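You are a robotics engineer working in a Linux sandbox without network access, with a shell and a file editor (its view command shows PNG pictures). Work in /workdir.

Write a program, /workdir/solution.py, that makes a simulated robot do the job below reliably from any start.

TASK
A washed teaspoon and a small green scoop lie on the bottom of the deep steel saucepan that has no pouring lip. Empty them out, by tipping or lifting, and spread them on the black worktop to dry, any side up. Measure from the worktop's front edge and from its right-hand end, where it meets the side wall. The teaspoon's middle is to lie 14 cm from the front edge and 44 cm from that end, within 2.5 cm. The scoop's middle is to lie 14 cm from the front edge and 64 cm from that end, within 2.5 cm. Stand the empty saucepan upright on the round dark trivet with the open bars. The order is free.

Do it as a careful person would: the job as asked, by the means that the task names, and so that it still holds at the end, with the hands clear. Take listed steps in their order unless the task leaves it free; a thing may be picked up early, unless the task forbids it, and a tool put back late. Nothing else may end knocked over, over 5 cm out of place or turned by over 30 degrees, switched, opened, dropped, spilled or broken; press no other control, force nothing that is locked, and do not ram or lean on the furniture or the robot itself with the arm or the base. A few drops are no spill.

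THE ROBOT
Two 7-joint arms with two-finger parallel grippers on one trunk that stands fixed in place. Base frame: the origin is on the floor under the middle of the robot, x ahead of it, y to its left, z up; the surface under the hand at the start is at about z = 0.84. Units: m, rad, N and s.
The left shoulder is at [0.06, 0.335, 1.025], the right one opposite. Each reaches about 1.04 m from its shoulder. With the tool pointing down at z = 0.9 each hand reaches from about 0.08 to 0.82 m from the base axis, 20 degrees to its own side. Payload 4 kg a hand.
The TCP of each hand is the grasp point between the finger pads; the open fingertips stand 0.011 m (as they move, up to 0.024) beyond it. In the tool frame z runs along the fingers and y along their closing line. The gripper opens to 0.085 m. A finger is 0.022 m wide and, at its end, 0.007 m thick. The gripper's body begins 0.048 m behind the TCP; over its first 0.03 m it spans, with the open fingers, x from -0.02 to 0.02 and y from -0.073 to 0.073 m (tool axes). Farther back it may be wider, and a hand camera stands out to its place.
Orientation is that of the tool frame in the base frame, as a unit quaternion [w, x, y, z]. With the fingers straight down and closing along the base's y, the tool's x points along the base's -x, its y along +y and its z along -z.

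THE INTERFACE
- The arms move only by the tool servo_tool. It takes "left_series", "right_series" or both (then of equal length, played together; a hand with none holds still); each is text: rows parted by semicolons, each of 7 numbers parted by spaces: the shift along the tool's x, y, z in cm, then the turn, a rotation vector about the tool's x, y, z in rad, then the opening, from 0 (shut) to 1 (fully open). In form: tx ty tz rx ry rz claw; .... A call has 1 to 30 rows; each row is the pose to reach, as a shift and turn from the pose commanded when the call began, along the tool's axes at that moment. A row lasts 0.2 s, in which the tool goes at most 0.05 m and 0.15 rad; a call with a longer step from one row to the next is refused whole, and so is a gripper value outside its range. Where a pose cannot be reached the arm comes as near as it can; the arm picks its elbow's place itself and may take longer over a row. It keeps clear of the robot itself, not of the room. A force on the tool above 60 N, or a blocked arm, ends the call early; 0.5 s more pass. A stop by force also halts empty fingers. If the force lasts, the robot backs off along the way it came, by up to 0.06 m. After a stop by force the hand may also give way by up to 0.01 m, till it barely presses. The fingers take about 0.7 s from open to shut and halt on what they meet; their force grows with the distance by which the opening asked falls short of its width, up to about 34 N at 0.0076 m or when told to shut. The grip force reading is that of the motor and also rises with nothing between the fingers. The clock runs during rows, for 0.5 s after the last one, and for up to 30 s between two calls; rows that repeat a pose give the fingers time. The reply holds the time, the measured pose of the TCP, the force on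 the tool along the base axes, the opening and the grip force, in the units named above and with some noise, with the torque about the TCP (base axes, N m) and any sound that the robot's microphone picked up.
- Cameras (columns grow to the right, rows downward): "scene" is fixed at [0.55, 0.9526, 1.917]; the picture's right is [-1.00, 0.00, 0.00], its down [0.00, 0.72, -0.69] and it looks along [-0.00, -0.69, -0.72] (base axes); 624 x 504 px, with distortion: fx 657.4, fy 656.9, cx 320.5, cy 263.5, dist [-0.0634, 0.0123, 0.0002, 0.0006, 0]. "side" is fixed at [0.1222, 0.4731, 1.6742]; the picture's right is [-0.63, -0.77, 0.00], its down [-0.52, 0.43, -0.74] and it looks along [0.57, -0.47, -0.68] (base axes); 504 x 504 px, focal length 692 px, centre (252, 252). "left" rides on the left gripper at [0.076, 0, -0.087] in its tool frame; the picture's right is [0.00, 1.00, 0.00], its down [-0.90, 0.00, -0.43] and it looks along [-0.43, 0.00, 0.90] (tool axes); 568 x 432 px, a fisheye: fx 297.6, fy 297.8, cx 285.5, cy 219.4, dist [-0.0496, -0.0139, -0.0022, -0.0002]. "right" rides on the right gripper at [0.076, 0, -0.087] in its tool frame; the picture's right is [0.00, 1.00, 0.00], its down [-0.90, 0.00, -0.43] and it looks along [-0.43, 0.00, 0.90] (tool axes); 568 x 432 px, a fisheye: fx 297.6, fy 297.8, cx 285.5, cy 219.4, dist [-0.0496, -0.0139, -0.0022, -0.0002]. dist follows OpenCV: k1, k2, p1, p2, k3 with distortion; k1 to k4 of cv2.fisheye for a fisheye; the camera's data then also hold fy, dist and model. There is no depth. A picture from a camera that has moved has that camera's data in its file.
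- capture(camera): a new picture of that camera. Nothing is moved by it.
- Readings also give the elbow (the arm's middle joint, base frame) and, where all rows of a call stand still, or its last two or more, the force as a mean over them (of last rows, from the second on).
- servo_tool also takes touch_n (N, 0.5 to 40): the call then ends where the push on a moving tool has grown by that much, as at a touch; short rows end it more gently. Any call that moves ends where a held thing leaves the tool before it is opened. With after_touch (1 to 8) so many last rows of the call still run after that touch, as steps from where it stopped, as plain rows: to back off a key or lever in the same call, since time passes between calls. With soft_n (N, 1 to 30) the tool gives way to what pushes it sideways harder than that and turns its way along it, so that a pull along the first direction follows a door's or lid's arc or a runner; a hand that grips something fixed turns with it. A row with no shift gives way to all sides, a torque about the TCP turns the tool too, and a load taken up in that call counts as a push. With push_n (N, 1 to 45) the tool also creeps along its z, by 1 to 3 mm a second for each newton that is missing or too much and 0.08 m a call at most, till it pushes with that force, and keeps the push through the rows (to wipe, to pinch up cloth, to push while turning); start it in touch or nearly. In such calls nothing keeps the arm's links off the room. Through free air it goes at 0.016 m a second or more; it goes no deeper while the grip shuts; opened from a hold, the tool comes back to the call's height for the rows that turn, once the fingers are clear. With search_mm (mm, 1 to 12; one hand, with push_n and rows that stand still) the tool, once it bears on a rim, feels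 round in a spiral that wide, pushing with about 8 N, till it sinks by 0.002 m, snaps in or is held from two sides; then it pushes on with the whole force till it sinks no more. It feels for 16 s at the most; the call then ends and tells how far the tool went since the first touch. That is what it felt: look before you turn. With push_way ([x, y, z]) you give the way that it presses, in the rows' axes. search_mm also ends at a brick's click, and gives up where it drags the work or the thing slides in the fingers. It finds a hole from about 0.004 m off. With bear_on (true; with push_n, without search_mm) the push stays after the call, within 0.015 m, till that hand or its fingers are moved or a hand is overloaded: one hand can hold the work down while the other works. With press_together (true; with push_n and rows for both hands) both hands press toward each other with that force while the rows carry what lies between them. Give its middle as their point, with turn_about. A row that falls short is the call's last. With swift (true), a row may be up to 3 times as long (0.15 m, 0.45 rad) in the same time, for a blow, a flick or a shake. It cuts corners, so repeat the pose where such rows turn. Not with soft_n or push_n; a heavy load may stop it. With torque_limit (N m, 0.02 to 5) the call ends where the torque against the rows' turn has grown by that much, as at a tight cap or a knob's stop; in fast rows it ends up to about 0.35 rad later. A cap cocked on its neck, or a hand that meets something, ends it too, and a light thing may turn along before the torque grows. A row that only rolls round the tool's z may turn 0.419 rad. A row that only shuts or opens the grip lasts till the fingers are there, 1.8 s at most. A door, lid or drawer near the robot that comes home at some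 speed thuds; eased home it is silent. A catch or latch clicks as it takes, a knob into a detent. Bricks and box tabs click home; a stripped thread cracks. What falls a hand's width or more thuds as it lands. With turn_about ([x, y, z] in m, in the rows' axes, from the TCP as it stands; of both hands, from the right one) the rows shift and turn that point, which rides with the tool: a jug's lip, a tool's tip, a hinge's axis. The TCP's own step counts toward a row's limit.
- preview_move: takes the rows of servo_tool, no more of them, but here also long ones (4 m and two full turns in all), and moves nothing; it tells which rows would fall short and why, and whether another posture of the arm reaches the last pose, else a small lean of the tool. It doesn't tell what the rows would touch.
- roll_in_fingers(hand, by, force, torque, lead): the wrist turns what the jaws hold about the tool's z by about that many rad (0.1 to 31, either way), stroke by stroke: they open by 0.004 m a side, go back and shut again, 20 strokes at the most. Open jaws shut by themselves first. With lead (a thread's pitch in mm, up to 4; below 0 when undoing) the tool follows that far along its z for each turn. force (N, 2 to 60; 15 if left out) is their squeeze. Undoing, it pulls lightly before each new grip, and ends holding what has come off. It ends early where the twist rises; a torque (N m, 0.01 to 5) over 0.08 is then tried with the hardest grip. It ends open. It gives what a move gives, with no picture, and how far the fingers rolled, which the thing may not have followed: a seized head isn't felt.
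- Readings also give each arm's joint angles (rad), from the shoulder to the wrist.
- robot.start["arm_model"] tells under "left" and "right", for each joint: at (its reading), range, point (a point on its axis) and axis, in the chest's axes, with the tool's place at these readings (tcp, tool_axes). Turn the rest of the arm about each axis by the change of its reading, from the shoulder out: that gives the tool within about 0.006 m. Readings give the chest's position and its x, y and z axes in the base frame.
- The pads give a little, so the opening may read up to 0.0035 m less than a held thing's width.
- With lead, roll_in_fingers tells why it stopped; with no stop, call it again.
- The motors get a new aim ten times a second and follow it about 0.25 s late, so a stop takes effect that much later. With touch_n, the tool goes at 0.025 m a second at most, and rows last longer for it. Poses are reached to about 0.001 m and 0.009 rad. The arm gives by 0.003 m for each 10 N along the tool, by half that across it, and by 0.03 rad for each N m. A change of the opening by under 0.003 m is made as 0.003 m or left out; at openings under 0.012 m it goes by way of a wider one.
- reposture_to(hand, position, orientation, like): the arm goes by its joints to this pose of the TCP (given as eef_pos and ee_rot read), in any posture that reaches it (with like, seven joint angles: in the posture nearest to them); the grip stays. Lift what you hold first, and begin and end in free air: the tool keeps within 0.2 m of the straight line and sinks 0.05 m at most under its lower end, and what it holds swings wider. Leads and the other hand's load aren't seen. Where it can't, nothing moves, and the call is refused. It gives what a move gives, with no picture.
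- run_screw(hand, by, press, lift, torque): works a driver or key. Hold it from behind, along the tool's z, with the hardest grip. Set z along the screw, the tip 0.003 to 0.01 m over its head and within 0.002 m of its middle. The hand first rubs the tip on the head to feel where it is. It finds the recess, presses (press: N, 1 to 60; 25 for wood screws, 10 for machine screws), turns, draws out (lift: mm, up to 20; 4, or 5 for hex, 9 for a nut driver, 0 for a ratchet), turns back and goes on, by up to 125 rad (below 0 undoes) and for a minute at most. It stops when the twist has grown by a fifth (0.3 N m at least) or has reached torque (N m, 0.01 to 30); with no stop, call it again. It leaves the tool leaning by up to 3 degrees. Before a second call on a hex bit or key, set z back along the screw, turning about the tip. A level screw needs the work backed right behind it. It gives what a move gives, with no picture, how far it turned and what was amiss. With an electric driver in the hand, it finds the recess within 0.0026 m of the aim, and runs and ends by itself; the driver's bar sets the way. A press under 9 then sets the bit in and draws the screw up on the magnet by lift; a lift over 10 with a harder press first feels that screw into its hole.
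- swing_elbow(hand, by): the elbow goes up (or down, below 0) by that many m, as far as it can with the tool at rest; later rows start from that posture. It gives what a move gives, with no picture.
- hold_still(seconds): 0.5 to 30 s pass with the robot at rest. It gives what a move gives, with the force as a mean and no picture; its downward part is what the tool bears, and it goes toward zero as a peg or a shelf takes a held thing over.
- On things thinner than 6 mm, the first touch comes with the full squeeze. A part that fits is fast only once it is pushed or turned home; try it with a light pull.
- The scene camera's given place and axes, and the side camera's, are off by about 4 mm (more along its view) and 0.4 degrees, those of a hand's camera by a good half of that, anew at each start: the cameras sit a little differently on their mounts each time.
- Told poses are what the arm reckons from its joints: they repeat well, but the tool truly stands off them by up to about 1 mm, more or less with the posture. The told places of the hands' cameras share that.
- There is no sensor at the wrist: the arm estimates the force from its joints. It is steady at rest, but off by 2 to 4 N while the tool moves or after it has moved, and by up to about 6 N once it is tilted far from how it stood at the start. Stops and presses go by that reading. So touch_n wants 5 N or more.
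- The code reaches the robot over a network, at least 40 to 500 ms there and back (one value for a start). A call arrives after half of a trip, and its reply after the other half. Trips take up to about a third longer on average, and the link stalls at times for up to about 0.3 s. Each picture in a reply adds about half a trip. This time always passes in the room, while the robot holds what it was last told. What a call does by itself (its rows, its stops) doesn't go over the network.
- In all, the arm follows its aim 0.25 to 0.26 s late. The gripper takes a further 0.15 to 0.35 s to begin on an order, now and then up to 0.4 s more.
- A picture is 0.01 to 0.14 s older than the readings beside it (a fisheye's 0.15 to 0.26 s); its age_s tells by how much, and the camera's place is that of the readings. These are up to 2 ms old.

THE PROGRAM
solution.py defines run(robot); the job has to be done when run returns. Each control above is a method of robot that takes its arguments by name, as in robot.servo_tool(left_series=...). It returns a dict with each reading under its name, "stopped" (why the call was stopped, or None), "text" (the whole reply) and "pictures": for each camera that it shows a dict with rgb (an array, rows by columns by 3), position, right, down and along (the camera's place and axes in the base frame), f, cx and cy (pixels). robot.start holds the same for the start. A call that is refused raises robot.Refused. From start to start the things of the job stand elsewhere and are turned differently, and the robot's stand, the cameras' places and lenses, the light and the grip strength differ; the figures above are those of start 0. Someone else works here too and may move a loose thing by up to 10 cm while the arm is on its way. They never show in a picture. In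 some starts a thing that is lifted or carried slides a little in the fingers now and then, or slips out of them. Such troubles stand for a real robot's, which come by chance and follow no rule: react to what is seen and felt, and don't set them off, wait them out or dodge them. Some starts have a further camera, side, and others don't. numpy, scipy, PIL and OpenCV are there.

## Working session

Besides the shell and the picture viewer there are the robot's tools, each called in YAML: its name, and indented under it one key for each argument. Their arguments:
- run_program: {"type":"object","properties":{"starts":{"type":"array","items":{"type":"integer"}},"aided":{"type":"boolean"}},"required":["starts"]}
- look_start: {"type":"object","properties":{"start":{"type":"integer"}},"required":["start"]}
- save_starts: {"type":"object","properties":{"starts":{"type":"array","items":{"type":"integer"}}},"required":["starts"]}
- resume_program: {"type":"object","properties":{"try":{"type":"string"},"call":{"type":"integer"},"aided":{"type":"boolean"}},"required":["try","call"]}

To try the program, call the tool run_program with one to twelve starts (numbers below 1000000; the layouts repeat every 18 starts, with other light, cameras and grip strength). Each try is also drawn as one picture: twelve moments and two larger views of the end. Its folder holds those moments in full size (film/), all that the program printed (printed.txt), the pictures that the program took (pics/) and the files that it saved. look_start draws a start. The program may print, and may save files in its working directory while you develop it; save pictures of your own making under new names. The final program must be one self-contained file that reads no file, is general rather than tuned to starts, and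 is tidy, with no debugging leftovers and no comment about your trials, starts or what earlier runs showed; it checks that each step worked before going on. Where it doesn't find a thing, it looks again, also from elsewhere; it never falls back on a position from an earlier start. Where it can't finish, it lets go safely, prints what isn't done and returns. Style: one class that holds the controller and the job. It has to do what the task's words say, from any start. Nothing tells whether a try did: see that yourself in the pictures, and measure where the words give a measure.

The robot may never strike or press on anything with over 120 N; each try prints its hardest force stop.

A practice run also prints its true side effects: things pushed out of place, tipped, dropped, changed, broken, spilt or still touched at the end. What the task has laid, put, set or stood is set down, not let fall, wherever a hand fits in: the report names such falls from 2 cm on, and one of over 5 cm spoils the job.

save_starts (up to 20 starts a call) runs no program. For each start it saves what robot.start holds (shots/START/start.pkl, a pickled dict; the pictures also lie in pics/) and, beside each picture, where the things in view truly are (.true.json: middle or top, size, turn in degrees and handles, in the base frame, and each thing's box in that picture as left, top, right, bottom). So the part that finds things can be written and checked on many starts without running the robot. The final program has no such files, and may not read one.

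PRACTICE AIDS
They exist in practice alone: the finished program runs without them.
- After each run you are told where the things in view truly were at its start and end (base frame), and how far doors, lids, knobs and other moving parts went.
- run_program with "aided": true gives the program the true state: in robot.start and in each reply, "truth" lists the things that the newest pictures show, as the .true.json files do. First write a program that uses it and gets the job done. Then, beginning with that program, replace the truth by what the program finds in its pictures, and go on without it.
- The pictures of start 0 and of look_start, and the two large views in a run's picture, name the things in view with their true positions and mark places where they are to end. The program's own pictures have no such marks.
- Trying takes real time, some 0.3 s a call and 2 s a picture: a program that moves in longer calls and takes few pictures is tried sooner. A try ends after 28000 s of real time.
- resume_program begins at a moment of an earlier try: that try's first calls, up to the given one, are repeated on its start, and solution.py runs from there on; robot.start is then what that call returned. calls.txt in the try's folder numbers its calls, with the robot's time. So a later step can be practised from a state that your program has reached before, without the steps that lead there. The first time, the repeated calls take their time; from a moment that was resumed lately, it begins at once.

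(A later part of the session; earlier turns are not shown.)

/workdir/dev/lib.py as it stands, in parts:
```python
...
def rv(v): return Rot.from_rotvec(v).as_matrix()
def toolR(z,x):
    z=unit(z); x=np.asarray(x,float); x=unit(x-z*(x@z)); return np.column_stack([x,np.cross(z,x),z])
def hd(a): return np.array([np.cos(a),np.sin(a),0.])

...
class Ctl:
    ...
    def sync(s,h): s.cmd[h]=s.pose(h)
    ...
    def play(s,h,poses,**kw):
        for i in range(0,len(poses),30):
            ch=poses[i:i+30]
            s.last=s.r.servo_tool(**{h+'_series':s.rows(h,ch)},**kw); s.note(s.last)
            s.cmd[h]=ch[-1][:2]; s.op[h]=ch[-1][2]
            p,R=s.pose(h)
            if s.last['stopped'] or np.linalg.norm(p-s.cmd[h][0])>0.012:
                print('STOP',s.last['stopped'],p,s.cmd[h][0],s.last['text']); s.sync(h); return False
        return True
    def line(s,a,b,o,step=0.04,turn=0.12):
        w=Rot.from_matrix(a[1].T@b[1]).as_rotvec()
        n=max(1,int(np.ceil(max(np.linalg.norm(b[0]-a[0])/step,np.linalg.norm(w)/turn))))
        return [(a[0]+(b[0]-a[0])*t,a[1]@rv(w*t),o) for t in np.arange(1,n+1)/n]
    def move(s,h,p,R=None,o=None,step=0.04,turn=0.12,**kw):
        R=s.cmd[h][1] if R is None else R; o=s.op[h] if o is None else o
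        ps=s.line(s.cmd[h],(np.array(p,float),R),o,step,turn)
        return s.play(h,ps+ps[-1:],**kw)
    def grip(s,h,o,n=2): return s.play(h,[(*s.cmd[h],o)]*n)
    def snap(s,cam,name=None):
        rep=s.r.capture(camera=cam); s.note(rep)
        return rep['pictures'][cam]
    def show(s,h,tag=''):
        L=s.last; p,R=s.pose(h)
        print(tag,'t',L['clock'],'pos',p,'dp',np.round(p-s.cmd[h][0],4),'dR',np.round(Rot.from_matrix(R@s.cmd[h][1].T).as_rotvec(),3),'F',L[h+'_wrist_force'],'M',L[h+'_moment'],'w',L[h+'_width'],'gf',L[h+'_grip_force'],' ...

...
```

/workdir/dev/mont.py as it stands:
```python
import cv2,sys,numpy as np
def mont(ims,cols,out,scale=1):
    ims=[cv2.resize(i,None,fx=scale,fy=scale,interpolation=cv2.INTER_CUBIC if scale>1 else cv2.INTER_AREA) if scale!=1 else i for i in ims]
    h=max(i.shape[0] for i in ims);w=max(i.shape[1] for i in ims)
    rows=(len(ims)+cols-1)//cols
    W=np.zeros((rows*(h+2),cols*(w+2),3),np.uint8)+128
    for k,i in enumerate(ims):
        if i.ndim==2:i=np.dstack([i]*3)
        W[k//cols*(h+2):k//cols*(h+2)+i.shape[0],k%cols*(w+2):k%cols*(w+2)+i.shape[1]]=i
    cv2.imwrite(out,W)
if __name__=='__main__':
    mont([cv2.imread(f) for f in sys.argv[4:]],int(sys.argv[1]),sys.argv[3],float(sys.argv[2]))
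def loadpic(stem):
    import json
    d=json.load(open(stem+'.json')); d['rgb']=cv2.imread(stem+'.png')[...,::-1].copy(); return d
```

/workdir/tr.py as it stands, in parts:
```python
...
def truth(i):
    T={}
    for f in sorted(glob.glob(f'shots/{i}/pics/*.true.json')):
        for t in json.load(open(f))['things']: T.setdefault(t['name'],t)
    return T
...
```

View /tmp/a.png

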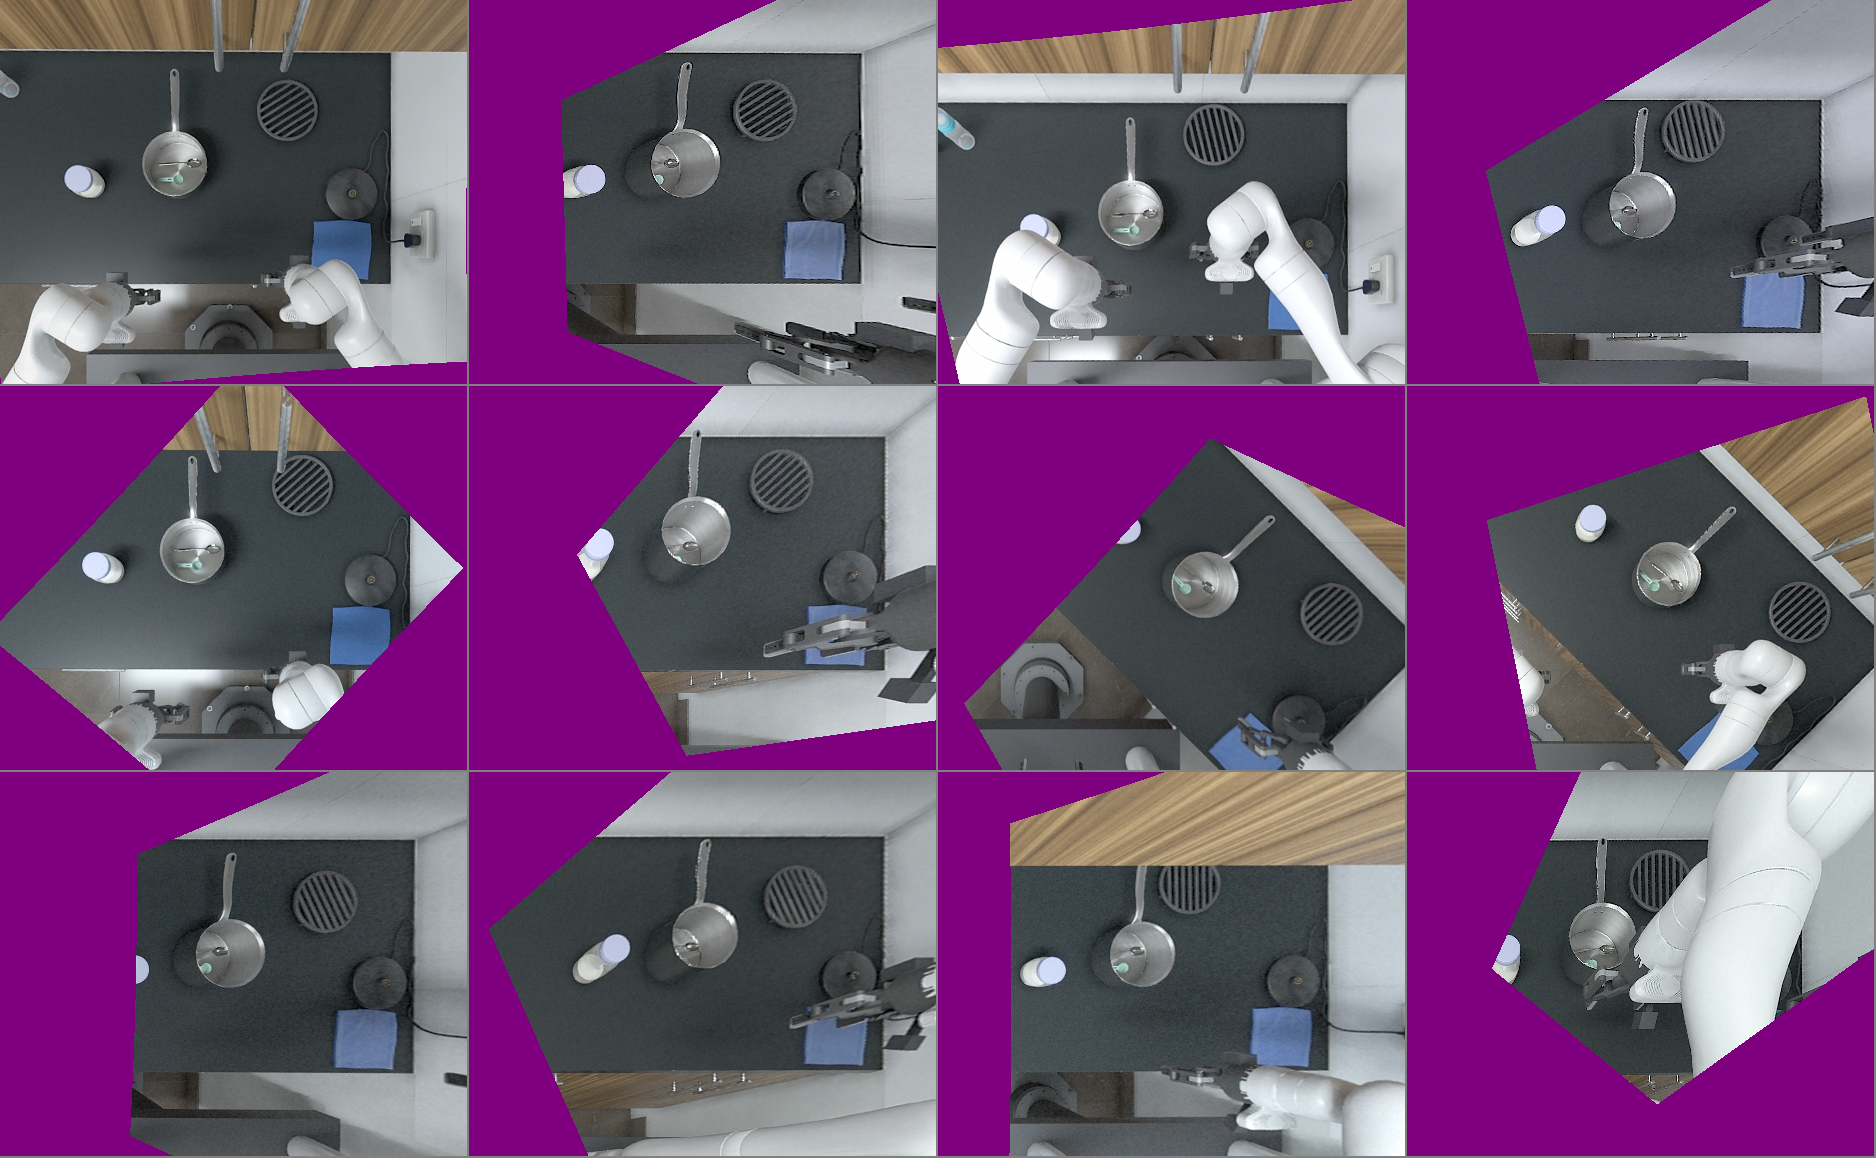

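```bash
cd /workdir; cat > dev/e3.py <<'E'
def run(robot):
    c=Ctl(robot); h='left'
    def tr(tag,n):
        c.snap('scene')
        t=c.truth[n]; print('   ',tag,n,t['centre'],t['yaw'],t['tilt'],t['foot_top_z'],t.get('handles'))
    def weigh(tag,n='saucepan'):
        c.last=robot.hold_still(seconds=0.6); c.show(h,tag); tr(tag,n); c.sync(h)
    Z=np.array([0,0,1.])
    for n,tip,tilt,op,goal in(('teaspoon',[0.71,0.16,0.848],0.21,0.3,[0.49,-0.04]),('measuring scoop',[0.66,0.15,0.849],-0.2,0.5,[0.49,0.124])):
        R=toolR([tilt,0,-1],[0,-1,0]); z=R[:,2]; p=np.array(tip)-z*0.0235
        c.move(h,p-z*0.11,R,op); c.snap(h); c.move(h,p-z*0.012,step=0.02); weigh('near',n);c.snap(h); tr('','saucepan')
        c.move(h,p,step=0.004); weigh('down',n); c.grip(h,0); weigh('shut',n); c.snap(h)
        c.move(h,p-z*0.02,step=0.005); c.move(h,p-z*0.12,step=0.02); weigh('up',n); c.snap(h)
        g=np.array([*goal,p[2]-0.005])+[p[0]-tip[0],0,0]
        c.move(h,[g[0],g[1],0.99]); c.move(h,g+Z*0.012,step=0.03); weigh('over',n)
        c.move(h,g-Z*0.006,step=0.002,touch_n=6); weigh('touch',n); c.grip(h,op); weigh('open',n)
        c.move(h,g+Z*0.13); c.snap(h); weigh('away',n)
    C=np.array([0.69,0.15,0]); r=0.0845
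    def rim(a,z): return C+r*hd(a)+Z*z, toolR([0,0,-1],hd(a+np.pi/2))
    a0=np.radians(234);a1=np.radians(94)
    c.move(h,*rim(a0,1.0),0.4); c.snap(h); c.move(h,*rim(a0,0.905),step=0.02); weigh('down'); c.grip(h,0); weigh('shut')
    c.move(h,*rim(a0,0.925),step=0.005); weigh('up'); c.snap(h)
    c.play(h,[(*rim(a,0.925),0) for a in np.linspace(a0,a1,30)]); weigh('turned'); c.snap(h)
    c.move(h,*rim(a1,0.905),step=0.005); weigh('set'); c.grip(h,0.4); weigh('open'); c.move(h,*rim(a1,1.0)); c.move(h,[0.45,0.35,1.1])
    h='right'
    R0=c.cmd[h][1]
    c.move(h,[0.42,-0.12,1.12],R0@rv([0,0,-1.5])); c.show(h,'roll')
    b=np.radians(40)
    def hand(C,b,rr,pitch,z): return C-rr*hd(b)+Z*z, toolR(hd(b)*np.cos(pitch)-Z*np.sin(pitch),Z)
    pitch=np.radians(30)
    c.move(h,*hand(C,b,0.25,np.radians(60),1.05),0.6); c.show(h,'pre'); c.snap(h)
    c.move(h,*hand(C,b,0.14,pitch,0.99)); c.show(h,'pre'); c.snap(h)
    c.move(h,*hand(C,b,0.14,pitch,0.94),step=0.02); weigh('near'); c.snap(h)
    c.move(h,*hand(C,b,0.14,pitch,0.915),step=0.002,touch_n=5); weigh('touch'); c.snap(h); c.snap('side')
E
cat dev/lib.py dev/e3.py > solution.py
```

```text
(no output)
```

run_program:
  starts: [9]
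  aided: true

```text
start 9: the program ran to its end; ended at 128 s after 104 calls; force stops 0; side effects: none; picture: runs/006_start9/film.png
truly, at the start (base frame, m): teaspoon middle [0.71, 0.15, 0.852], turned -90.0 degrees; black stone worktop top [0.69, 0.4, 0.84], turned -90.0 degrees; measuring scoop middle [0.66, 0.176, 0.854], turned -90.0 degrees; saucepan middle [0.773, 0.15, 0.889], turned 0.0 degrees; trivet middle [0.855, -0.224, 0.849], turned 66.0 degrees; kettle plug middle [0.476, -0.457, 1.028], turned 180.0 degrees; side wall socket switch middle [0.522, -0.467, 1.04], turned to 0.0 degrees (shut 0.0, open 10.0); dish cloth middle [0.453, -0.338, 0.843], its own corners [[0.369, -0.248, 0.843], [0.363, -0.417, 0.843], [0.532, -0.424, 0.844], [0.537, -0.255, 0.843]], 100% lying open; jar lid middle [0.645, 0.408, 0.943], turned -90.0 degrees; milk powder jar middle [0.645, 0.408, 0.894], turned -90.0 degrees; kettle base middle [0.62, -0.365, 0.852], turned -28.0 degrees; kettle cord middle [0.634, -0.459, 0.864]
truly, at the end (base frame, m): teaspoon middle [0.489, -0.05, 0.847], turned -90.0 degrees; black stone worktop top [0.69, 0.4, 0.84], turned -90.0 degrees; measuring scoop middle [0.678, 0.193, 0.854], turned 126.0 degrees; saucepan middle [0.621, 0.102, 0.889], turned -142.0 degrees; trivet middle [0.855, -0.224, 0.849], turned 66.0 degrees; jar lid middle [0.645, 0.408, 0.943], turned -90.0 degrees; milk powder jar middle [0.645, 0.408, 0.894], turned -90.0 degrees; dish cloth middle [0.453, -0.338, 0.843], its own corners [[0.369, -0.248, 0.843], [0.363, -0.417, 0.843], [0.532, -0.424, 0.844], [0.537, -0.255, 0.843]], 100% lying open; kettle plug middle [0.476, -0.457, 1.028], turned 180.0 degrees; side wall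 socket switch middle [0.522, -0.467, 1.04], turned to 0.0 degrees (shut 0.0, open 10.0); kettle base middle [0.62, -0.365, 0.852], turned -28.0 degrees; top drawer middle [0.627, 0.505, 0.726], slid to 0.0 (shut 0.0, open 0.567)
truly, parts that move: side wall socket switch turns from 0 (shut) to 10 (open) degrees: 0 at the start, 0 to 0 on the way, 0 at the end; top drawer slides from 0 (shut) to 567 (open) mm: 0 at the start, 0 to 0 on the way, 0 at the end; second drawer slides from 0 (shut) to 567 (open) mm: 0 at the start, 0 to 0 on the way, 0 at the end; left food cupboard door turns from 0 (shut) to 108 (open) degrees: 0 at the start, 0 to 0 on the way, 0 at the end
ef_pos: [0.4501, 0.3453, 1.1002]
left_ee_rot: [0.0, -0.035, 0.999, 0.013]
left_wrist_force: [-0.3, -0.5, -0.8]
left_moment: [0.16, 0.01, -0.11]
left_width: 0.0339
left_grip_force: 0.0
left_joint angles: [-0.874, 0.719, -1.726, 1.45, 0.745, 1.78, 2.342]
left_elbow: [0.225, 0.5469, 1.345]
right_eef_pos: [0.4187, -0.1223, 1.1156]
right_ee_rot: [0.006, -0.64, 0.768, -0.012]
right_wrist_force: [2.0, 0.5, -0.6]
right_moment: [-0.18, 0.17, 0.05]
right_width: 0.0511
right_grip_force: 0.1
right_joint angles: [-0.154, 0.941, -1.997, 1.349, 1.004, 2.051, 3.06]
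right_elbow: [0.391, -0.396, 1.277]
right hand out of reach, approached as far as the arm can: row 1 (row 1: joint 6, 7 at its end (1 is at the shoulder); short by 0.012 m and 0.105 rad)
right joints allow a turn about the tool's z of: [6.283, 0.0]
chest position: [-0.0, -0.0, 1.0246]
chest axes: [[1.0, 0.0, 0.0], [0.0, 1.0, 0.0], [0.0, 0.0, 1.0]]
near t 123.7 pos [ 0.4186 -0.1223  1.1158] dp [-0.0001  0.      0.0002] dR [-0.    -0.003 -0.003] F [1.9, 0.5, -0.4] M [-0.14, 0.17, 0.04] w 0.0511 gf 0.2 q [-0.154, 0.941, -1.997, 1.349, 1.002, 2.051, 3.06]
    near saucepan [0.621, 0.102, 0.889] -142.0 0 [0.84, 0.937] [[0.535, 0.035, 0.925]]
STOP None [ 0.4187 -0.1197  1.1121] [ 0.44957241 -0.08790194  1.07791321] clock: 125.8
left_eef_pos: [0.4501, 0.3453, 1.1002]
left_ee_rot: [0.0, -0.035, 0.999, 0.013]
left_wrist_force: [-0.2, -0.6, -1.0]
left_moment: [0.19, 0.03, -0.12]
left_width: 0.0339
left_grip_force: 0.0
left_joint angles: [-0.874, 0.719, -1.726, 1.45, 0.745, 1.78, 2.342]
left_elbow: [0.225, 0.5469, 1.345]
right_eef_pos: [0.4187, -0.1197, 1.1121]
right_ee_rot: [0.014, -0.647, 0.762, -0.018]
right_wrist_force: [1.3, 0.5, 0.6]
right_moment: [-0.13, 0.04, 0.01]
right_width: 0.0511
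right_grip_force: 0.1
right_joint angles: [-0.147, 0.951, -2.011, 1.372, 1.025, 2.049, 3.056]
right_elbow: [0.393, -0.3941, 1.274]
right hand out of reach, approached as far as the arm can: row 3 (row 3: joint 6, 7 at its end (1 is at the shoulder); short by 0.003 m and 0.017 rad)
right joints allow a turn about the tool's z of: [6.283, 0.0]
chest position: [-0.0, -0.0, 1.0246]
chest axes: [[1.0, 0.0, 0.0], [0.0, 1.0, 0.0], [0.0, 0.0, 1.0]]
touch t 127.1 pos [ 0.4188 -0.1198  1.112 ] dp [ 0.0001 -0.0001 -0.0001] dR [ 0.     0.003 -0.001] F [1.4, 0.5, 0.6] M [-0.14, 0.06, -0.01] w 0.0511 gf 0.0 q [-0.148, 0.951, -2.011, 1.372, 1.025, 2.049, 3.056]
    touch saucepan [0.621, 0.102, 0.889] -142.0 0 [0.84, 0.937] [[0.535, 0.035, 0.925]]
```

```bash
cd /workdir; grep -v -E "^(left_|right_|chest)" runs/$(ls runs | tail -1)/printed.txt | cut -c1-230; tail -3 runs/$(ls runs | tail -1)/calls.txt; ls runs/$(ls runs | tail -1)/pics | grep -E "(left|right).png" | tr '\n' ' '
```

```text
near t 7.3 pos [0.7023 0.1603 0.883 ] dp [-0.0004  0.0003  0.0003] dR [ 0.003 -0.003 -0.001] F [-0.8, -1.6, -0.6] M [0.32, -0.02, 0.15] w 0.0261 gf 0.1 q [-0.01, 0.939, -0.682, 1.11, 0.7, 1.101, 0.897]
    near teaspoon [0.71, 0.15, 0.852] -90.0 0 [0.845, 0.859] [[0.71, 0.169, 0.852]]
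     saucepan [0.773, 0.15, 0.889] 0.0 0 [0.84, 0.937] [[0.883, 0.15, 0.925]]
down t 11.6 pos [0.7053 0.1606 0.8721] dp [0.0001 0.0006 0.0011] dR [-0.003  0.003 -0.   ] F [-0.4, -1.3, 1.9] M [0.23, 0.02, 0.13] w 0.0257 gf 0.2 q [-0.009, 0.956, -0.674, 1.11, 0.705, 1.084, 0.897]
    down teaspoon [0.71, 0.15, 0.852] -90.0 0 [0.845, 0.859] [[0.71, 0.169, 0.852]]
shut t 14.8 pos [0.7057 0.16   0.8706] dp [ 0.0004 -0.0006 -0.0015] dR [ 0.001 -0.001  0.   ] F [-0.3, -1.0, -0.3] M [0.18, 0.02, 0.13] w 0.007 gf 42.2 q [-0.007, 0.958, -0.674, 1.11, 0.705, 1.082, 0.895]
    shut teaspoon [0.709, 0.15, 0.852] -90.0 16 [0.841, 0.863] [[0.709, 0.169, 0.852]]
up t 20.8 pos [0.6801 0.16   0.9885] dp [-0.0004  0.      0.0001] dR [0. 0. 0.] F [-0.5, -0.8, -1.6] M [0.2, -0.11, -0.02] w 0.007 gf 42.3 q [-0.016, 0.808, -0.742, 1.023, 0.635, 1.306, 0.949]
    up teaspoon [0.684, 0.15, 0.97] -90.0 15 [0.959, 0.981] [[0.684, 0.169, 0.97]]
over t 27.0 pos [ 0.4853 -0.0404  0.8784] dp [ 0.0001 -0.0004  0.0004] dR [-0.001  0.001 -0.   ] F [0.3, 0.3, -2.1] M [-0.02, 0.1, -0.07] w 0.007 gf 42.3 q [0.415, 0.766, -0.668, 1.491, 0.744, 1.002, 0.253]
    over teaspoon [0.489, -0.051, 0.86] -90.0 15 [0.849, 0.871] [[0.489, -0.031, 0.86]]
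STOP stopped in row 9 (left hand): the force on the tool changed by as much as was asked; the commanded pose now lies on the row's line, as far along as the tool got [ 0.4852 -0.0404  0.8656] [ 0.48517034 -0.04        0.85999836] 
left joints allow a turn about the tool's z of: [3.142, -4.712]
stopped in row 9 (left hand): the force on the tool changed by as much as was asked; the commanded pose now lies on the row's line, as far along as the tool got
touch t 31.2 pos [ 0.4851 -0.0403  0.8656] dp [-0.0001  0.0001  0.    ] dR [0. 0. 0.] F [1.4, -0.5, -0.4] M [-0.01, 0.36, 0.06] w 0.007 gf 42.4 q [0.422, 0.78, -0.654, 1.506, 0.757, 0.974, 0.237]
    touch teaspoon [0.489, -0.05, 0.847] -90.0 15 [0.836, 0.858] [[0.489, -0.031, 0.847]]
open t 34.5 pos [ 0.4855 -0.0404  0.8671] dp [ 0.0004 -0.0001  0.0015] dR [-0.001  0.001 -0.   ] F [1.2, -0.8, 1.6] M [0.13, 0.18, 0.09] w 0.0261 gf 0.1 q [0.422, 0.778, -0.656, 1.504, 0.756, 0.976, 0.239]
    open teaspoon [0.489, -0.05, 0.847] -90.0 18 [0.836, 0.859] [[0.489, -0.031, 0.847]]
away t 38.4 pos [ 0.4851 -0.0398  0.9946] dp [-0.0001  0.0002 -0.0014] dR [ 0.001 -0.001  0.   ] F [0.9, -0.4, -0.5] M [0.03, 0.23, -0.02] w 0.0261 gf 0.1 q [0.401, 0.644, -0.728, 1.302, 0.618, 1.264, 0.403]
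    away teaspoon [0.489, -0.05, 0.847] -90.0 18 [0.836, 0.859] [[0.489, -0.031, 0.847]]
STOP None [0.6723 0.1369 0.9788] [0.6861815  0.15       0.97990752] clock: 41.4
left hand out of reach, approached as far as the arm can: row 7 (row 7: joint 4, 6 at its end (1 is at the shoulder); short by 0.019 m and 0.035 rad)
left joints allow a turn about the tool's z of: [1.745, -4.189]
near t 45.2 pos [0.6667 0.1499 0.8839] dp [-0.0003 -0.0001  0.0001] dR [ 0.001 -0.001 -0.   ] F [0.6, -0.5, 0.3] M [0.01, 0.15, 0.03] w 0.0429 gf 0.1 q [0.093, 1.133, -0.691, 0.63, 0.539, 1.637, 1.091]
    near measuring scoop [0.679, 0.113, 0.854] -96.0 180 [0.845, 0.863] [[0.682, 0.135, 0.846]]
     saucepan [0.773, 0.15, 0.889] 0.0 0 [0.84, 0.937] [[0.883, 0.15, 0.925]]
down t 49.4 pos [0.6646 0.1499 0.8729] dp [-0.     -0.0001  0.0009] dR [0. 0. 0.] F [0.6, -0.3, 2.0] M [0.03, 0.15, 0.04] w 0.0429 gf 0.1 q [0.084, 1.133, -0.689, 0.67, 0.539, 1.6, 1.08]
    down measuring scoop [0.679, 0.113, 0.854] -96.0 180 [0.845, 0.863] [[0.682, 0.135, 0.846]]
shut t 52.9 pos [0.6643 0.1499 0.8714] dp [-0.0003  0.     -0.0015] dR [-0.001  0.004  0.002] F [0.2, 0.0, 1.1] M [0.2, 0.08, 0.09] w 0.0 gf 26.3 q [0.086, 1.138, -0.689, 0.661, 0.538, 1.607, 1.082]
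    shut measuring scoop [0.673, 0.113, 0.854] -91.0 180 [0.845, 0.863] [[0.673, 0.136, 0.846]]
STOP None [0.6849 0.1493 0.9722] [0.68814267 0.15       0.98971333] clock: 60.6
left hand out of reach, approached as far as the arm can: row 6 (row 6: joint 4, 6 at its end (1 is at the shoulder); short by 0.018 m and 0.017 rad)
left joints allow a turn about the tool's z of: [1.92, -4.189]
up t 61.9 pos [0.685  0.1492 0.9723] dp [ 0.0001 -0.0001  0.0001] dR [ 0.    -0.003  0.   ] F [0.5, 0.1, -0.1] M [-0.11, 0.15, -0.02] w 0.0 gf 26.5 q [0.25, 1.234, -1.545, 0.054, 1.466, 2.028, 1.237]
    up measuring scoop [0.673, 0.113, 0.854] -91.0 180 [0.845, 0.863] [[0.673, 0.136, 0.846]]
over t 68.4 pos [0.4941 0.1243 0.879 ] dp [-0.0005  0.0003 -0.    ] dR [-0.001 -0.001  0.   ] F [0.7, -1.0, -0.5] M [0.16, 0.16, 0.02] w 0.0 gf 26.5 q [-0.222, 1.147, -1.447, 1.482, 1.007, 1.529, 0.36]
    over measuring scoop [0.673, 0.113, 0.854] -91.0 180 [0.845, 0.863] [[0.673, 0.136, 0.846]]
STOP stopped in row 10 (left hand): the force on the tool changed by as much as was asked; the commanded pose now lies on the row's line, as far along as the tool got [0.4943 0.1238 0.8645] [0.49460873 0.124      0.86104365] clock
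left joints allow a turn about the tool's z of: [2.793, -5.061]
stopped in row 10 (left hand): the force on the tool changed by as much as was asked; the commanded pose now lies on the row's line, as far along as the tool got
touch t 73.0 pos [0.4944 0.1238 0.8645] dp [0.0001 0.     0.    ] dR [-0.002  0.001 -0.001] F [0.1, 0.2, 0.4] M [0.06, 0.15, -0.03] w 0.0 gf 26.1 q [-0.218, 1.162, -1.426, 1.496, 1.021, 1.501, 0.354]
    touch measuring scoop [0.673, 0.113, 0.854] -91.0 180 [0.845, 0.863] [[0.673, 0.136, 0.846]]
open t 76.4 pos [0.4947 0.1236 0.8656] dp [ 0.0003 -0.0002  0.0011] dR [ 0.001 -0.001 -0.   ] F [-0.3, -0.4, 2.5] M [0.23, 0.02, 0.0] w 0.0425 gf 0.2 q [-0.218, 1.161, -1.426, 1.494, 1.021, 1.503, 0.354]
    open measuring scoop [0.673, 0.113, 0.854] -91.0 180 [0.845, 0.863] [[0.673, 0.136, 0.846]]
away t 80.3 pos [0.4946 0.1245 0.9959] dp [-0.      0.0005 -0.0011] dR [-0.001  0.001  0.   ] F [-0.1, 0.1, -0.6] M [-0.01, 0.1, -0.02] w 0.0425 gf 0.1 q [-0.195, 0.997, -1.532, 1.283, 0.88, 1.74, 0.44]
    away measuring scoop [0.673, 0.113, 0.854] -91.0 180 [0.845, 0.863] [[0.673, 0.136, 0.846]]
down t 86.8 pos [0.641  0.0814 0.9049] dp [ 0.0007 -0.0002 -0.0001] dR [ 0.003  0.001 -0.   ] F [0.8, 0.0, 0.1] M [-0.07, 0.2, 0.01] w 0.0343 gf 0.1 q [0.047, 1.134, -1.196, 0.897, 1.005, 1.578, -0.232]
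    down saucepan [0.773, 0.15, 0.889] 0.0 0 [0.84, 0.937] [[0.883, 0.15, 0.925]]
shut t 90.3 pos [0.6412 0.0826 0.9058] dp [0.0002 0.0012 0.0009] dR [ 0.018 -0.014  0.011] F [0.5, 1.9, 1.7] M [0.72, -0.21, 0.36] w 0.0035 gf 39.4 q [0.054, 1.127, -1.185, 0.904, 1.016, 1.576, -0.253]
    shut saucepan [0.774, 0.145, 0.889] -2.0 0 [0.839, 0.939] [[0.883, 0.142, 0.925]]
up t 93.8 pos [0.6393 0.0809 0.9241] dp [-0.001  -0.0007 -0.0009] dR [-0.019  0.013 -0.008] F [-0.1, -1.1, -6.6] M [-0.34, 0.56, -0.1] w 0.0035 gf 39.1 q [0.045, 1.117, -1.206, 0.862, 0.976, 1.607, -0.199]
    up saucepan [0.773, 0.14, 0.9] -3.0 4 [0.84, 0.96] [[0.883, 0.136, 0.932]]
turned t 102.7 pos [0.6853 0.2344 0.9247] dp [ 0.0012  0.0001 -0.0003] dR [-0.004  0.002 -0.006] F [0.1, -0.5, -6.4] M [0.69, 0.02, -0.09] w 0.0035 gf 38.9 q [-0.215, 1.237, -1.532, 0.853, 1.288, 1.761, 2.417]
    turned saucepan [0.621, 0.102, 0.904] -143.0 2 [0.848, 0.959] [[0.535, 0.035, 0.938]]
set t 106.6 pos [0.6837 0.2349 0.9075] dp [-0.0004  0.0006  0.0025] dR [-0.024 -0.001  0.006] F [0.8, 1.9, 0.5] M [-0.17, -0.06, 0.04] w 0.0031 gf 38.7 q [-0.244, 1.258, -1.531, 0.906, 1.279, 1.716, 2.384]
    set saucepan [0.621, 0.101, 0.889] -142.0 1 [0.837, 0.941] [[0.535, 0.033, 0.925]]
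open t 110.6 pos [0.6836 0.2348 0.9073] dp [-0.0001 -0.0001 -0.0002] dR [0.004 0.    0.   ] F [0.8, -0.4, -0.8] M [-0.03, 0.21, -0.01] w 0.0339 gf 0.0 q [-0.243, 1.257, -1.525, 0.906, 1.279, 1.716, 2.384]
    open saucepan [0.621, 0.102, 0.889] -142.0 0 [0.84, 0.937] [[0.535, 0.035, 0.925]]
roll t 118.2 pos [ 0.419  -0.1253  1.1197] dp [-0.001  -0.0053 -0.0003] dR [ 0.006  0.001 -0.137] F [2.8, 0.3, -0.2] M [0.01, 0.17, 0.08] w 0.085 gf 0.1 q [-0.168, 0.934, -1.988, 1.326, 0.977, 2.049, 3.061]
STOP None [ 0.4189 -0.1243  1.1187] [ 0.49848889 -0.0106969   1.05      ] clock: 119.7
right hand out of reach, approached as far as the arm can: row 1 (row 1: joint 6, 7 at its end (1 is at the shoulder); short by 0.007 m and 0.105 rad)
right joints allow a turn about the tool's z of: [6.283, 0.0]
pre t 119.7 pos [ 0.4189 -0.1243  1.1187] dp [0. 0. 0.] dR [0. 0. 0.] F [2.3, 1.5, -0.8] M [-0.22, 0.11, 0.09] w 0.0511 gf 0.1 q [-0.166, 0.932, -1.986, 1.332, 0.981, 2.046, 3.065]
STOP None [ 0.4187 -0.1232  1.1174] [0.58275378 0.06000973 0.99      ] clock: 121.0
right hand out of reach, approached as far as the arm can: row 1 (row 1: joint 6, 7 at its end (1 is at the shoulder); short by 0.011 m and 0.105 rad)
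right joints allow a turn about the tool's z of: [6.283, 0.0]
pre t 121.0 pos [ 0.4187 -0.1232  1.1174] dp [0. 0. 0.] dR [0. 0. 0.] F [2.0, 0.8, -0.7] M [-0.15, 0.16, 0.06] w 0.0511 gf 0.1 q [-0.166, 0.932, -1.986, 1.34, 0.986, 2.04, 3.067]
STOP None [ 0.4187 -0.1223  1.1156] [0.58275378 0.06000973 0.94      ] clock: 122.3
right hand out of reach, approached as far as the arm can: row 1 (row 1: joint 6, 7 at its end (1 is at the shoulder); short by 0.012 m and 0.105 rad)
right joints allow a turn about the tool's z of: [6.283, 0.0]
near t 123.7 pos [ 0.4186 -0.1223  1.1158] dp [-0.0001  0.      0.0002] dR [-0.    -0.003 -0.003] F [1.9, 0.5, -0.4] M [-0.14, 0.17, 0.04] w 0.0511 gf 0.2 q [-0.154, 0.941, -1.997, 1.349, 1.002, 2.051, 3.06]
    near saucepan [0.621, 0.102, 0.889] -142.0 0 [0.84, 0.937] [[0.535, 0.035, 0.925]]
STOP None [ 0.4187 -0.1197  1.1121] [ 0.44957241 -0.08790194  1.07791321] clock: 125.8
right hand out of reach, approached as far as the arm can: row 3 (row 3: joint 6, 7 at its end (1 is at the shoulder); short by 0.003 m and 0.017 rad)
right joints allow a turn about the tool's z of: [6.283, 0.0]
touch t 127.1 pos [ 0.4188 -0.1198  1.112 ] dp [ 0.0001 -0.0001 -0.0001] dR [ 0.     0.003 -0.001] F [1.4, 0.5, 0.6] M [-0.14, 0.06, -0.01] w 0.0511 gf 0.0 q [-0.148, 0.951, -2.011, 1.372, 1.025, 2.049, 3.056]
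    touch saucepan [0.621, 0.102, 0.889] -142.0 0 [0.84, 0.937] [[0.535, 0.035, 0.925]]
102 127.3 s capture
103 127.7 s capture
104 128.1 s capture
000_left.png 000_right.png 002_left.png 007_left.png 015_left.png 021_left.png 034_left.png 038_left.png 043_left.png 051_left.png 057_left.png 070_left.png 074_left.png 085_left.png 090_left.png 102_right.png 104_right.png 108_right.png 112_right.png 
```

```bash
cd /workdir/runs/006_start9/pics; python3 ../../../dev/mont.py 4 0.82 /tmp/a.png 002_left.png 007_left.png 015_left.png 021_left.png 034_left.png 038_left.png 043_left.png 051_left.png 057_left.png 074_left.png 085_left.png 090_left.png; cat ../calls.txt | sed -n 28,42p
```

```text
28 34.5 s hold_still
29 34.7 s capture
30 36.6 s servo_tool
31 36.9 s capture
32 38.4 s hold_still
33 38.6 s capture
34 41.4 s servo_tool
35 41.7 s capture
36 43.9 s servo_tool
37 45.2 s hold_still
38 45.5 s capture
39 45.8 s capture
40 46.2 s capture
41 48.1 s servo_tool
42 49.4 s hold_still
```

View /tmp/a.png

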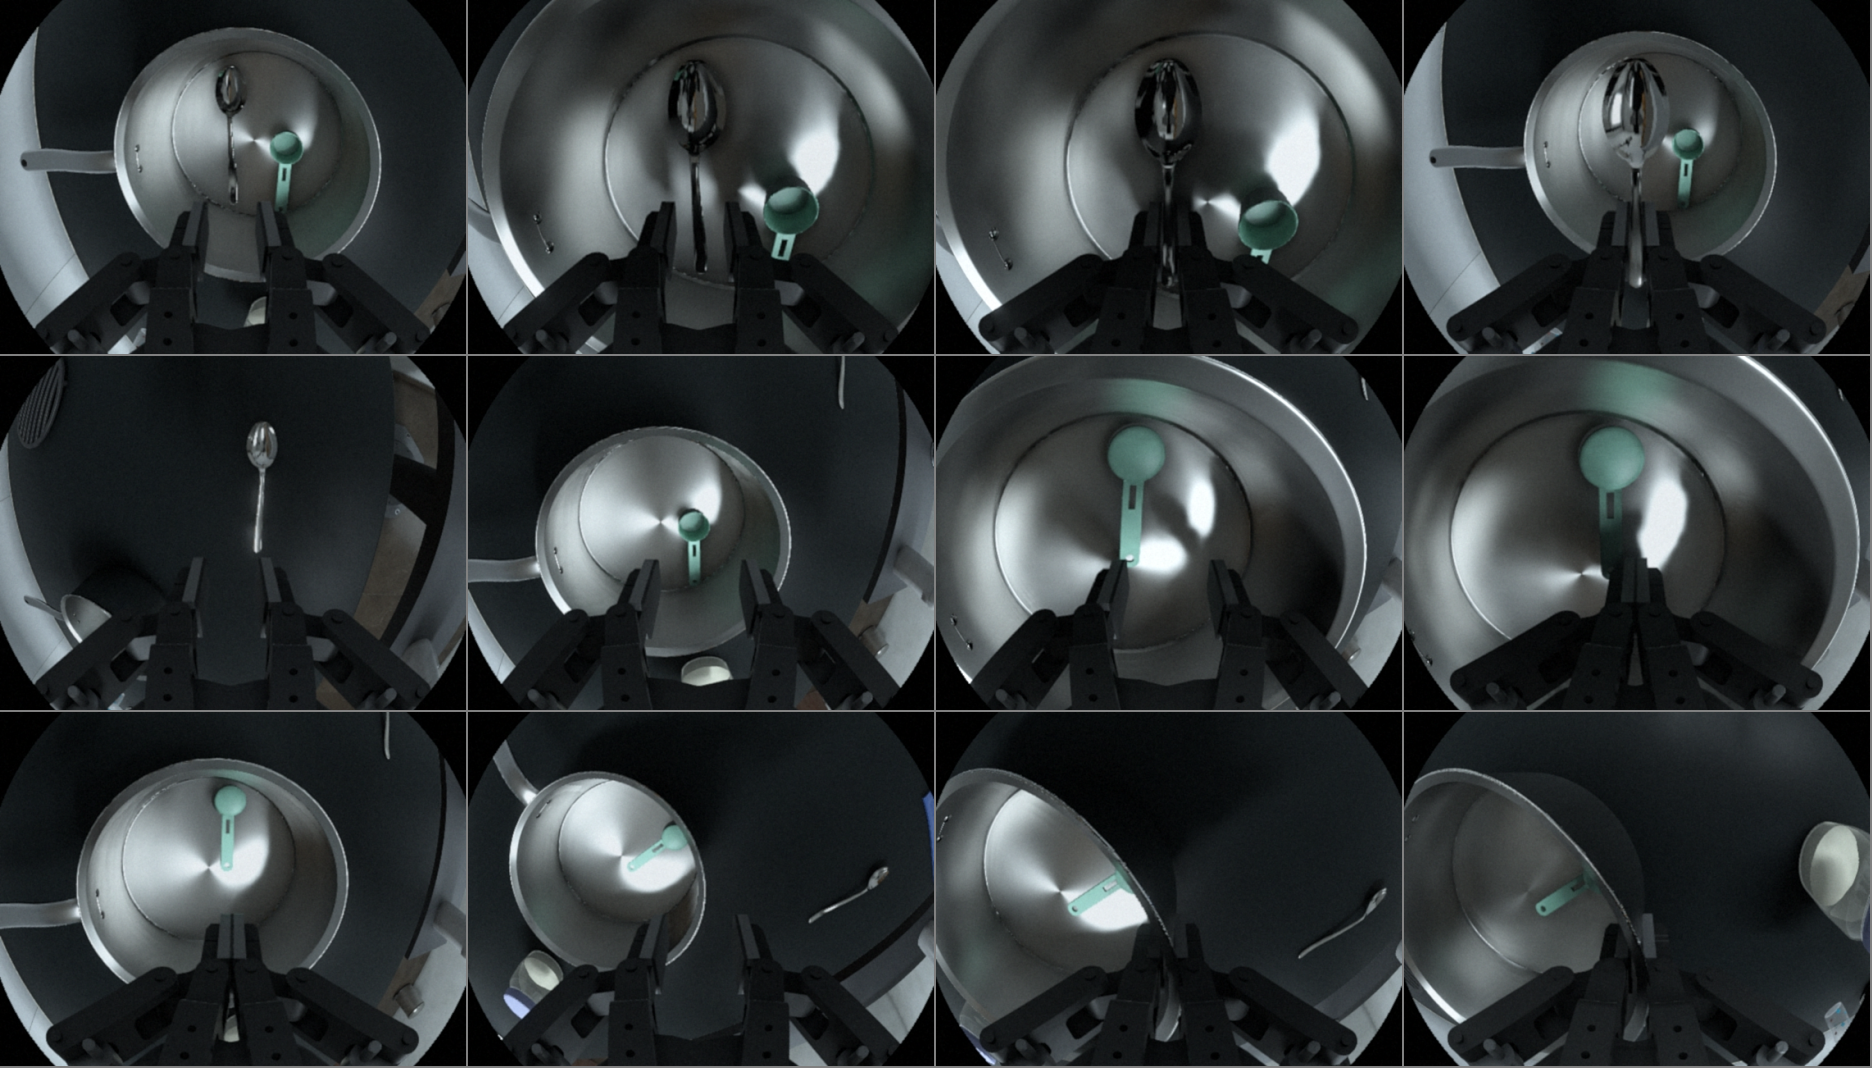

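```bash
cd /workdir; cat > dev/e4.py <<'E'
def run(robot):
    c=Ctl(robot); h='left'
    def tr(tag,n):
        c.snap(h)
        t=c.truth[n]; print('   ',tag,n,t['centre'],t['yaw'],t['tilt'],t['foot_top_z'],t.get('handles'))
    n,tip,tilt,op='measuring scoop',[0.66,0.15,0.849],-0.2,0.5
    R=toolR([tilt,0,-1],[0,-1,0]); z=R[:,2]; p=np.array(tip)-z*0.0235
    for P in c.line(c.cmd[h],(p-z*0.012,R),op,0.02):
        c.play(h,[P,P]); c.show(h); tr('',n)
E
cat dev/lib.py dev/e4.py > solution.py
```

```text
(no output)
```

resume_program:
  try: "006_start9"
  call: 34
  aided: true

```text
start 9: the program ran to its end; ended at 49 s after 10 calls; force stops 0; side effects: scoop is still touched; picture: runs/007_start9/film.png
truly, at the start (base frame, m): teaspoon middle [0.71, 0.15, 0.852], turned -90.0 degrees; black stone worktop top [0.69, 0.4, 0.84], turned -90.0 degrees; measuring scoop middle [0.66, 0.176, 0.854], turned -90.0 degrees; saucepan middle [0.773, 0.15, 0.889], turned 0.0 degrees; trivet middle [0.855, -0.224, 0.849], turned 66.0 degrees; kettle plug middle [0.476, -0.457, 1.028], turned 180.0 degrees; side wall socket switch middle [0.522, -0.467, 1.04], turned to 0.0 degrees (shut 0.0, open 10.0); dish cloth middle [0.453, -0.338, 0.843], its own corners [[0.369, -0.248, 0.843], [0.363, -0.417, 0.843], [0.532, -0.424, 0.844], [0.537, -0.255, 0.843]], 100% lying open; jar lid middle [0.645, 0.408, 0.943], turned -90.0 degrees; milk powder jar middle [0.645, 0.408, 0.894], turned -90.0 degrees; kettle base middle [0.62, -0.365, 0.852], turned -28.0 degrees; kettle cord middle [0.634, -0.459, 0.864]
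truly, at the end (base frame, m): teaspoon middle [0.489, -0.05, 0.847], turned -90.0 degrees; black stone worktop top [0.69, 0.4, 0.84], turned -90.0 degrees; measuring scoop middle [0.697, 0.124, 0.853], turned -94.0 degrees; saucepan middle [0.773, 0.15, 0.889], turned 0.0 degrees; trivet middle [0.855, -0.224, 0.849], turned 66.0 degrees; milk powder jar middle [0.645, 0.408, 0.894], turned -90.0 degrees; jar lid middle [0.645, 0.408, 0.943], turned -90.0 degrees; kettle plug middle [0.476, -0.457, 1.028], turned 180.0 degrees; side wall socket switch middle [0.522, -0.467, 1.04], turned to 0.0 degrees (shut 0.0, open 10.0); dish cloth middle [0.453, -0.338, 0.843], its own corners [[0.369, -0.248, 0.843], [0.363, -0.417, 0.843], [0.532, -0.424, 0.844], [0.537, -0.255, 0.843]], 100% lying open; top drawer middle [0.627, 0.505, 0.726], slid to 0.0 (shut 0.0, open 0.567); kettle base middle [0.62, -0.365, 0.852], turned -28.0 degrees; kettle cord middle [0.634, -0.459, 0.864]
truly, parts that move: side wall socket switch turns from 0 (shut) to 10 (open) degrees: 0 at the start, 0 to 0 on the way, 0 at the end; top drawer slides from 0 (shut) to 567 (open) mm: 0 at the start, 0 to 0 on the way, 0 at the end; second drawer slides from 0 (shut) to 567 (open) mm: 0 at the start, 0 to 0 on the way, 0 at the end; left food cupboard door turns from 0 (shut) to 108 (open) degrees: 0 at the start, 0 to 0 on the way, 0 at the end
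 t 42.6 pos [0.6709 0.139  0.9593] dp [-0.0003 -0.0004 -0.0003] dR [-0.     0.002  0.001] F [1.3, -0.9, 0.1] M [0.06, 0.39, -0.1] w 0.0429 gf 0.1 q [0.209, 1.164, -0.682, 0.248, 0.564, 1.934, 1.182]
     measuring scoop [0.66, 0.176, 0.854] -90.0 0 [0.845, 0.863] [[0.66, 0.198, 0.861]]
 t 44.2 pos [0.6692 0.142  0.9409] dp [-0.0009 -0.      0.0002] dR [0.005 0.    0.001] F [0.1, -0.4, 1.5] M [0.09, 0.03, 0.06] w 0.0429 gf 0.1 q [0.182, 1.155, -0.684, 0.344, 0.555, 1.871, 1.155]
     measuring scoop [0.66, 0.176, 0.854] -90.0 0 [0.845, 0.863] [[0.66, 0.198, 0.861]]
 t 45.7 pos [0.6686 0.1442 0.922 ] dp [-0.0005 -0.0005  0.0003] dR [0.006 0.    0.001] F [0.7, -0.7, 0.5] M [0.11, 0.06, -0.06] w 0.0429 gf 0.0 q [0.161, 1.161, -0.686, 0.408, 0.548, 1.822, 1.141]
     measuring scoop [0.66, 0.176, 0.854] -90.0 0 [0.845, 0.863] [[0.66, 0.198, 0.861]]
 t 47.3 pos [0.668  0.1475 0.9026] dp [-0.      0.0002 -0.0002] dR [0.003 0.002 0.003] F [-0.1, 0.2, -0.8] M [0.0, 0.13, 0.06] w 0.0429 gf 0.0 q [0.143, 1.169, -0.684, 0.461, 0.543, 1.777, 1.133]
     measuring scoop [0.697, 0.124, 0.854] -94.0 0 [0.845, 0.863] [[0.698, 0.146, 0.861]]
 t 48.8 pos [0.6665 0.1504 0.8845] dp [-0.0005  0.0004  0.0007] dR [0.002 0.002 0.001] F [0.0, -1.1, 0.2] M [0.14, 0.15, -0.07] w 0.0429 gf 0.0 q [0.126, 1.18, -0.682, 0.508, 0.539, 1.735, 1.126]
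     measuring scoop [0.697, 0.124, 0.853] -94.0 2 [0.843, 0.864] [[0.698, 0.146, 0.86]]
```

```bash
cd /workdir; sed -n 86,96p runs/006_start9/calls.txt; cat > dev/e5.py <<'E'
def run(robot):
    c=Ctl(robot); h='right'
    def tr(tag,n):
        c.snap('scene')
        t=c.truth[n]; print('   ',tag,n,t['centre'],t['yaw'],t['tilt'],t['foot_top_z'],t.get('handles'))
    def weigh(tag,n='saucepan'):
        c.last=robot.hold_still(seconds=0.6); c.show(h,tag); tr(tag,n); c.sync(h)
    Z=np.array([0,0,1.])
    C=np.array([0.6865,0.153,0])
    R0=c.cmd[h][1]
    c.move(h,[0.45,-0.14,1.12],R0@rv([0,0,1.5])); c.show(h,'roll')
    b=np.radians(38)
    def hand(C,b,rr,pitch,z): return C-rr*hd(b)+Z*z, toolR(hd(b)*np.cos(pitch)-Z*np.sin(pitch),Z)
    c.move(h,*hand(C,b,0.22,np.radians(60),1.05),0.6); c.show(h,'pre'); c.snap(h)
    for pd,rr in((30,0.135),(20,0.135),(40,0.135)):
        pitch=np.radians(pd); print('PITCH',pd)
        c.move(h,*hand(C,b,rr,pitch,0.99)); c.show(h,'pre'); c.snap(h)
        c.move(h,*hand(C,b,rr,pitch,0.945),step=0.02); c.snap(h)
        c.move(h,*hand(C,b,rr,pitch,0.908),step=0.002,touch_n=5); weigh('touch'); c.snap(h); c.snap('side')
        p=c.cmd[h][0]+Z*0.002; c.move(h,p); c.grip(h,0); weigh('shut'); c.snap(h)
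        c.move(h,p+Z*0.02,step=0.005); weigh('up20'); c.move(h,p+Z*0.05,step=0.005); weigh('up50'); c.snap(h); c.snap('side')
        c.move(h,p-Z*0.005,step=0.003,touch_n=8); weigh('set'); c.grip(h,0.6); weigh('open')
    c.move(h,*hand(C,b,rr,pitch,0.99))
E
cat dev/lib.py dev/e5.py > solution.py; sed -i "s/,s.last\['text'\]); s.sync/); s.sync/" dev/lib.py solution.py
```

```text
86 109.2 s servo_tool
87 110.6 s hold_still
88 110.8 s capture
89 112.5 s servo_tool
90 114.8 s servo_tool
91 118.2 s servo_tool
92 119.7 s servo_tool
93 119.9 s capture
94 121.0 s servo_tool
95 121.2 s capture
96 122.3 s servo_tool
```

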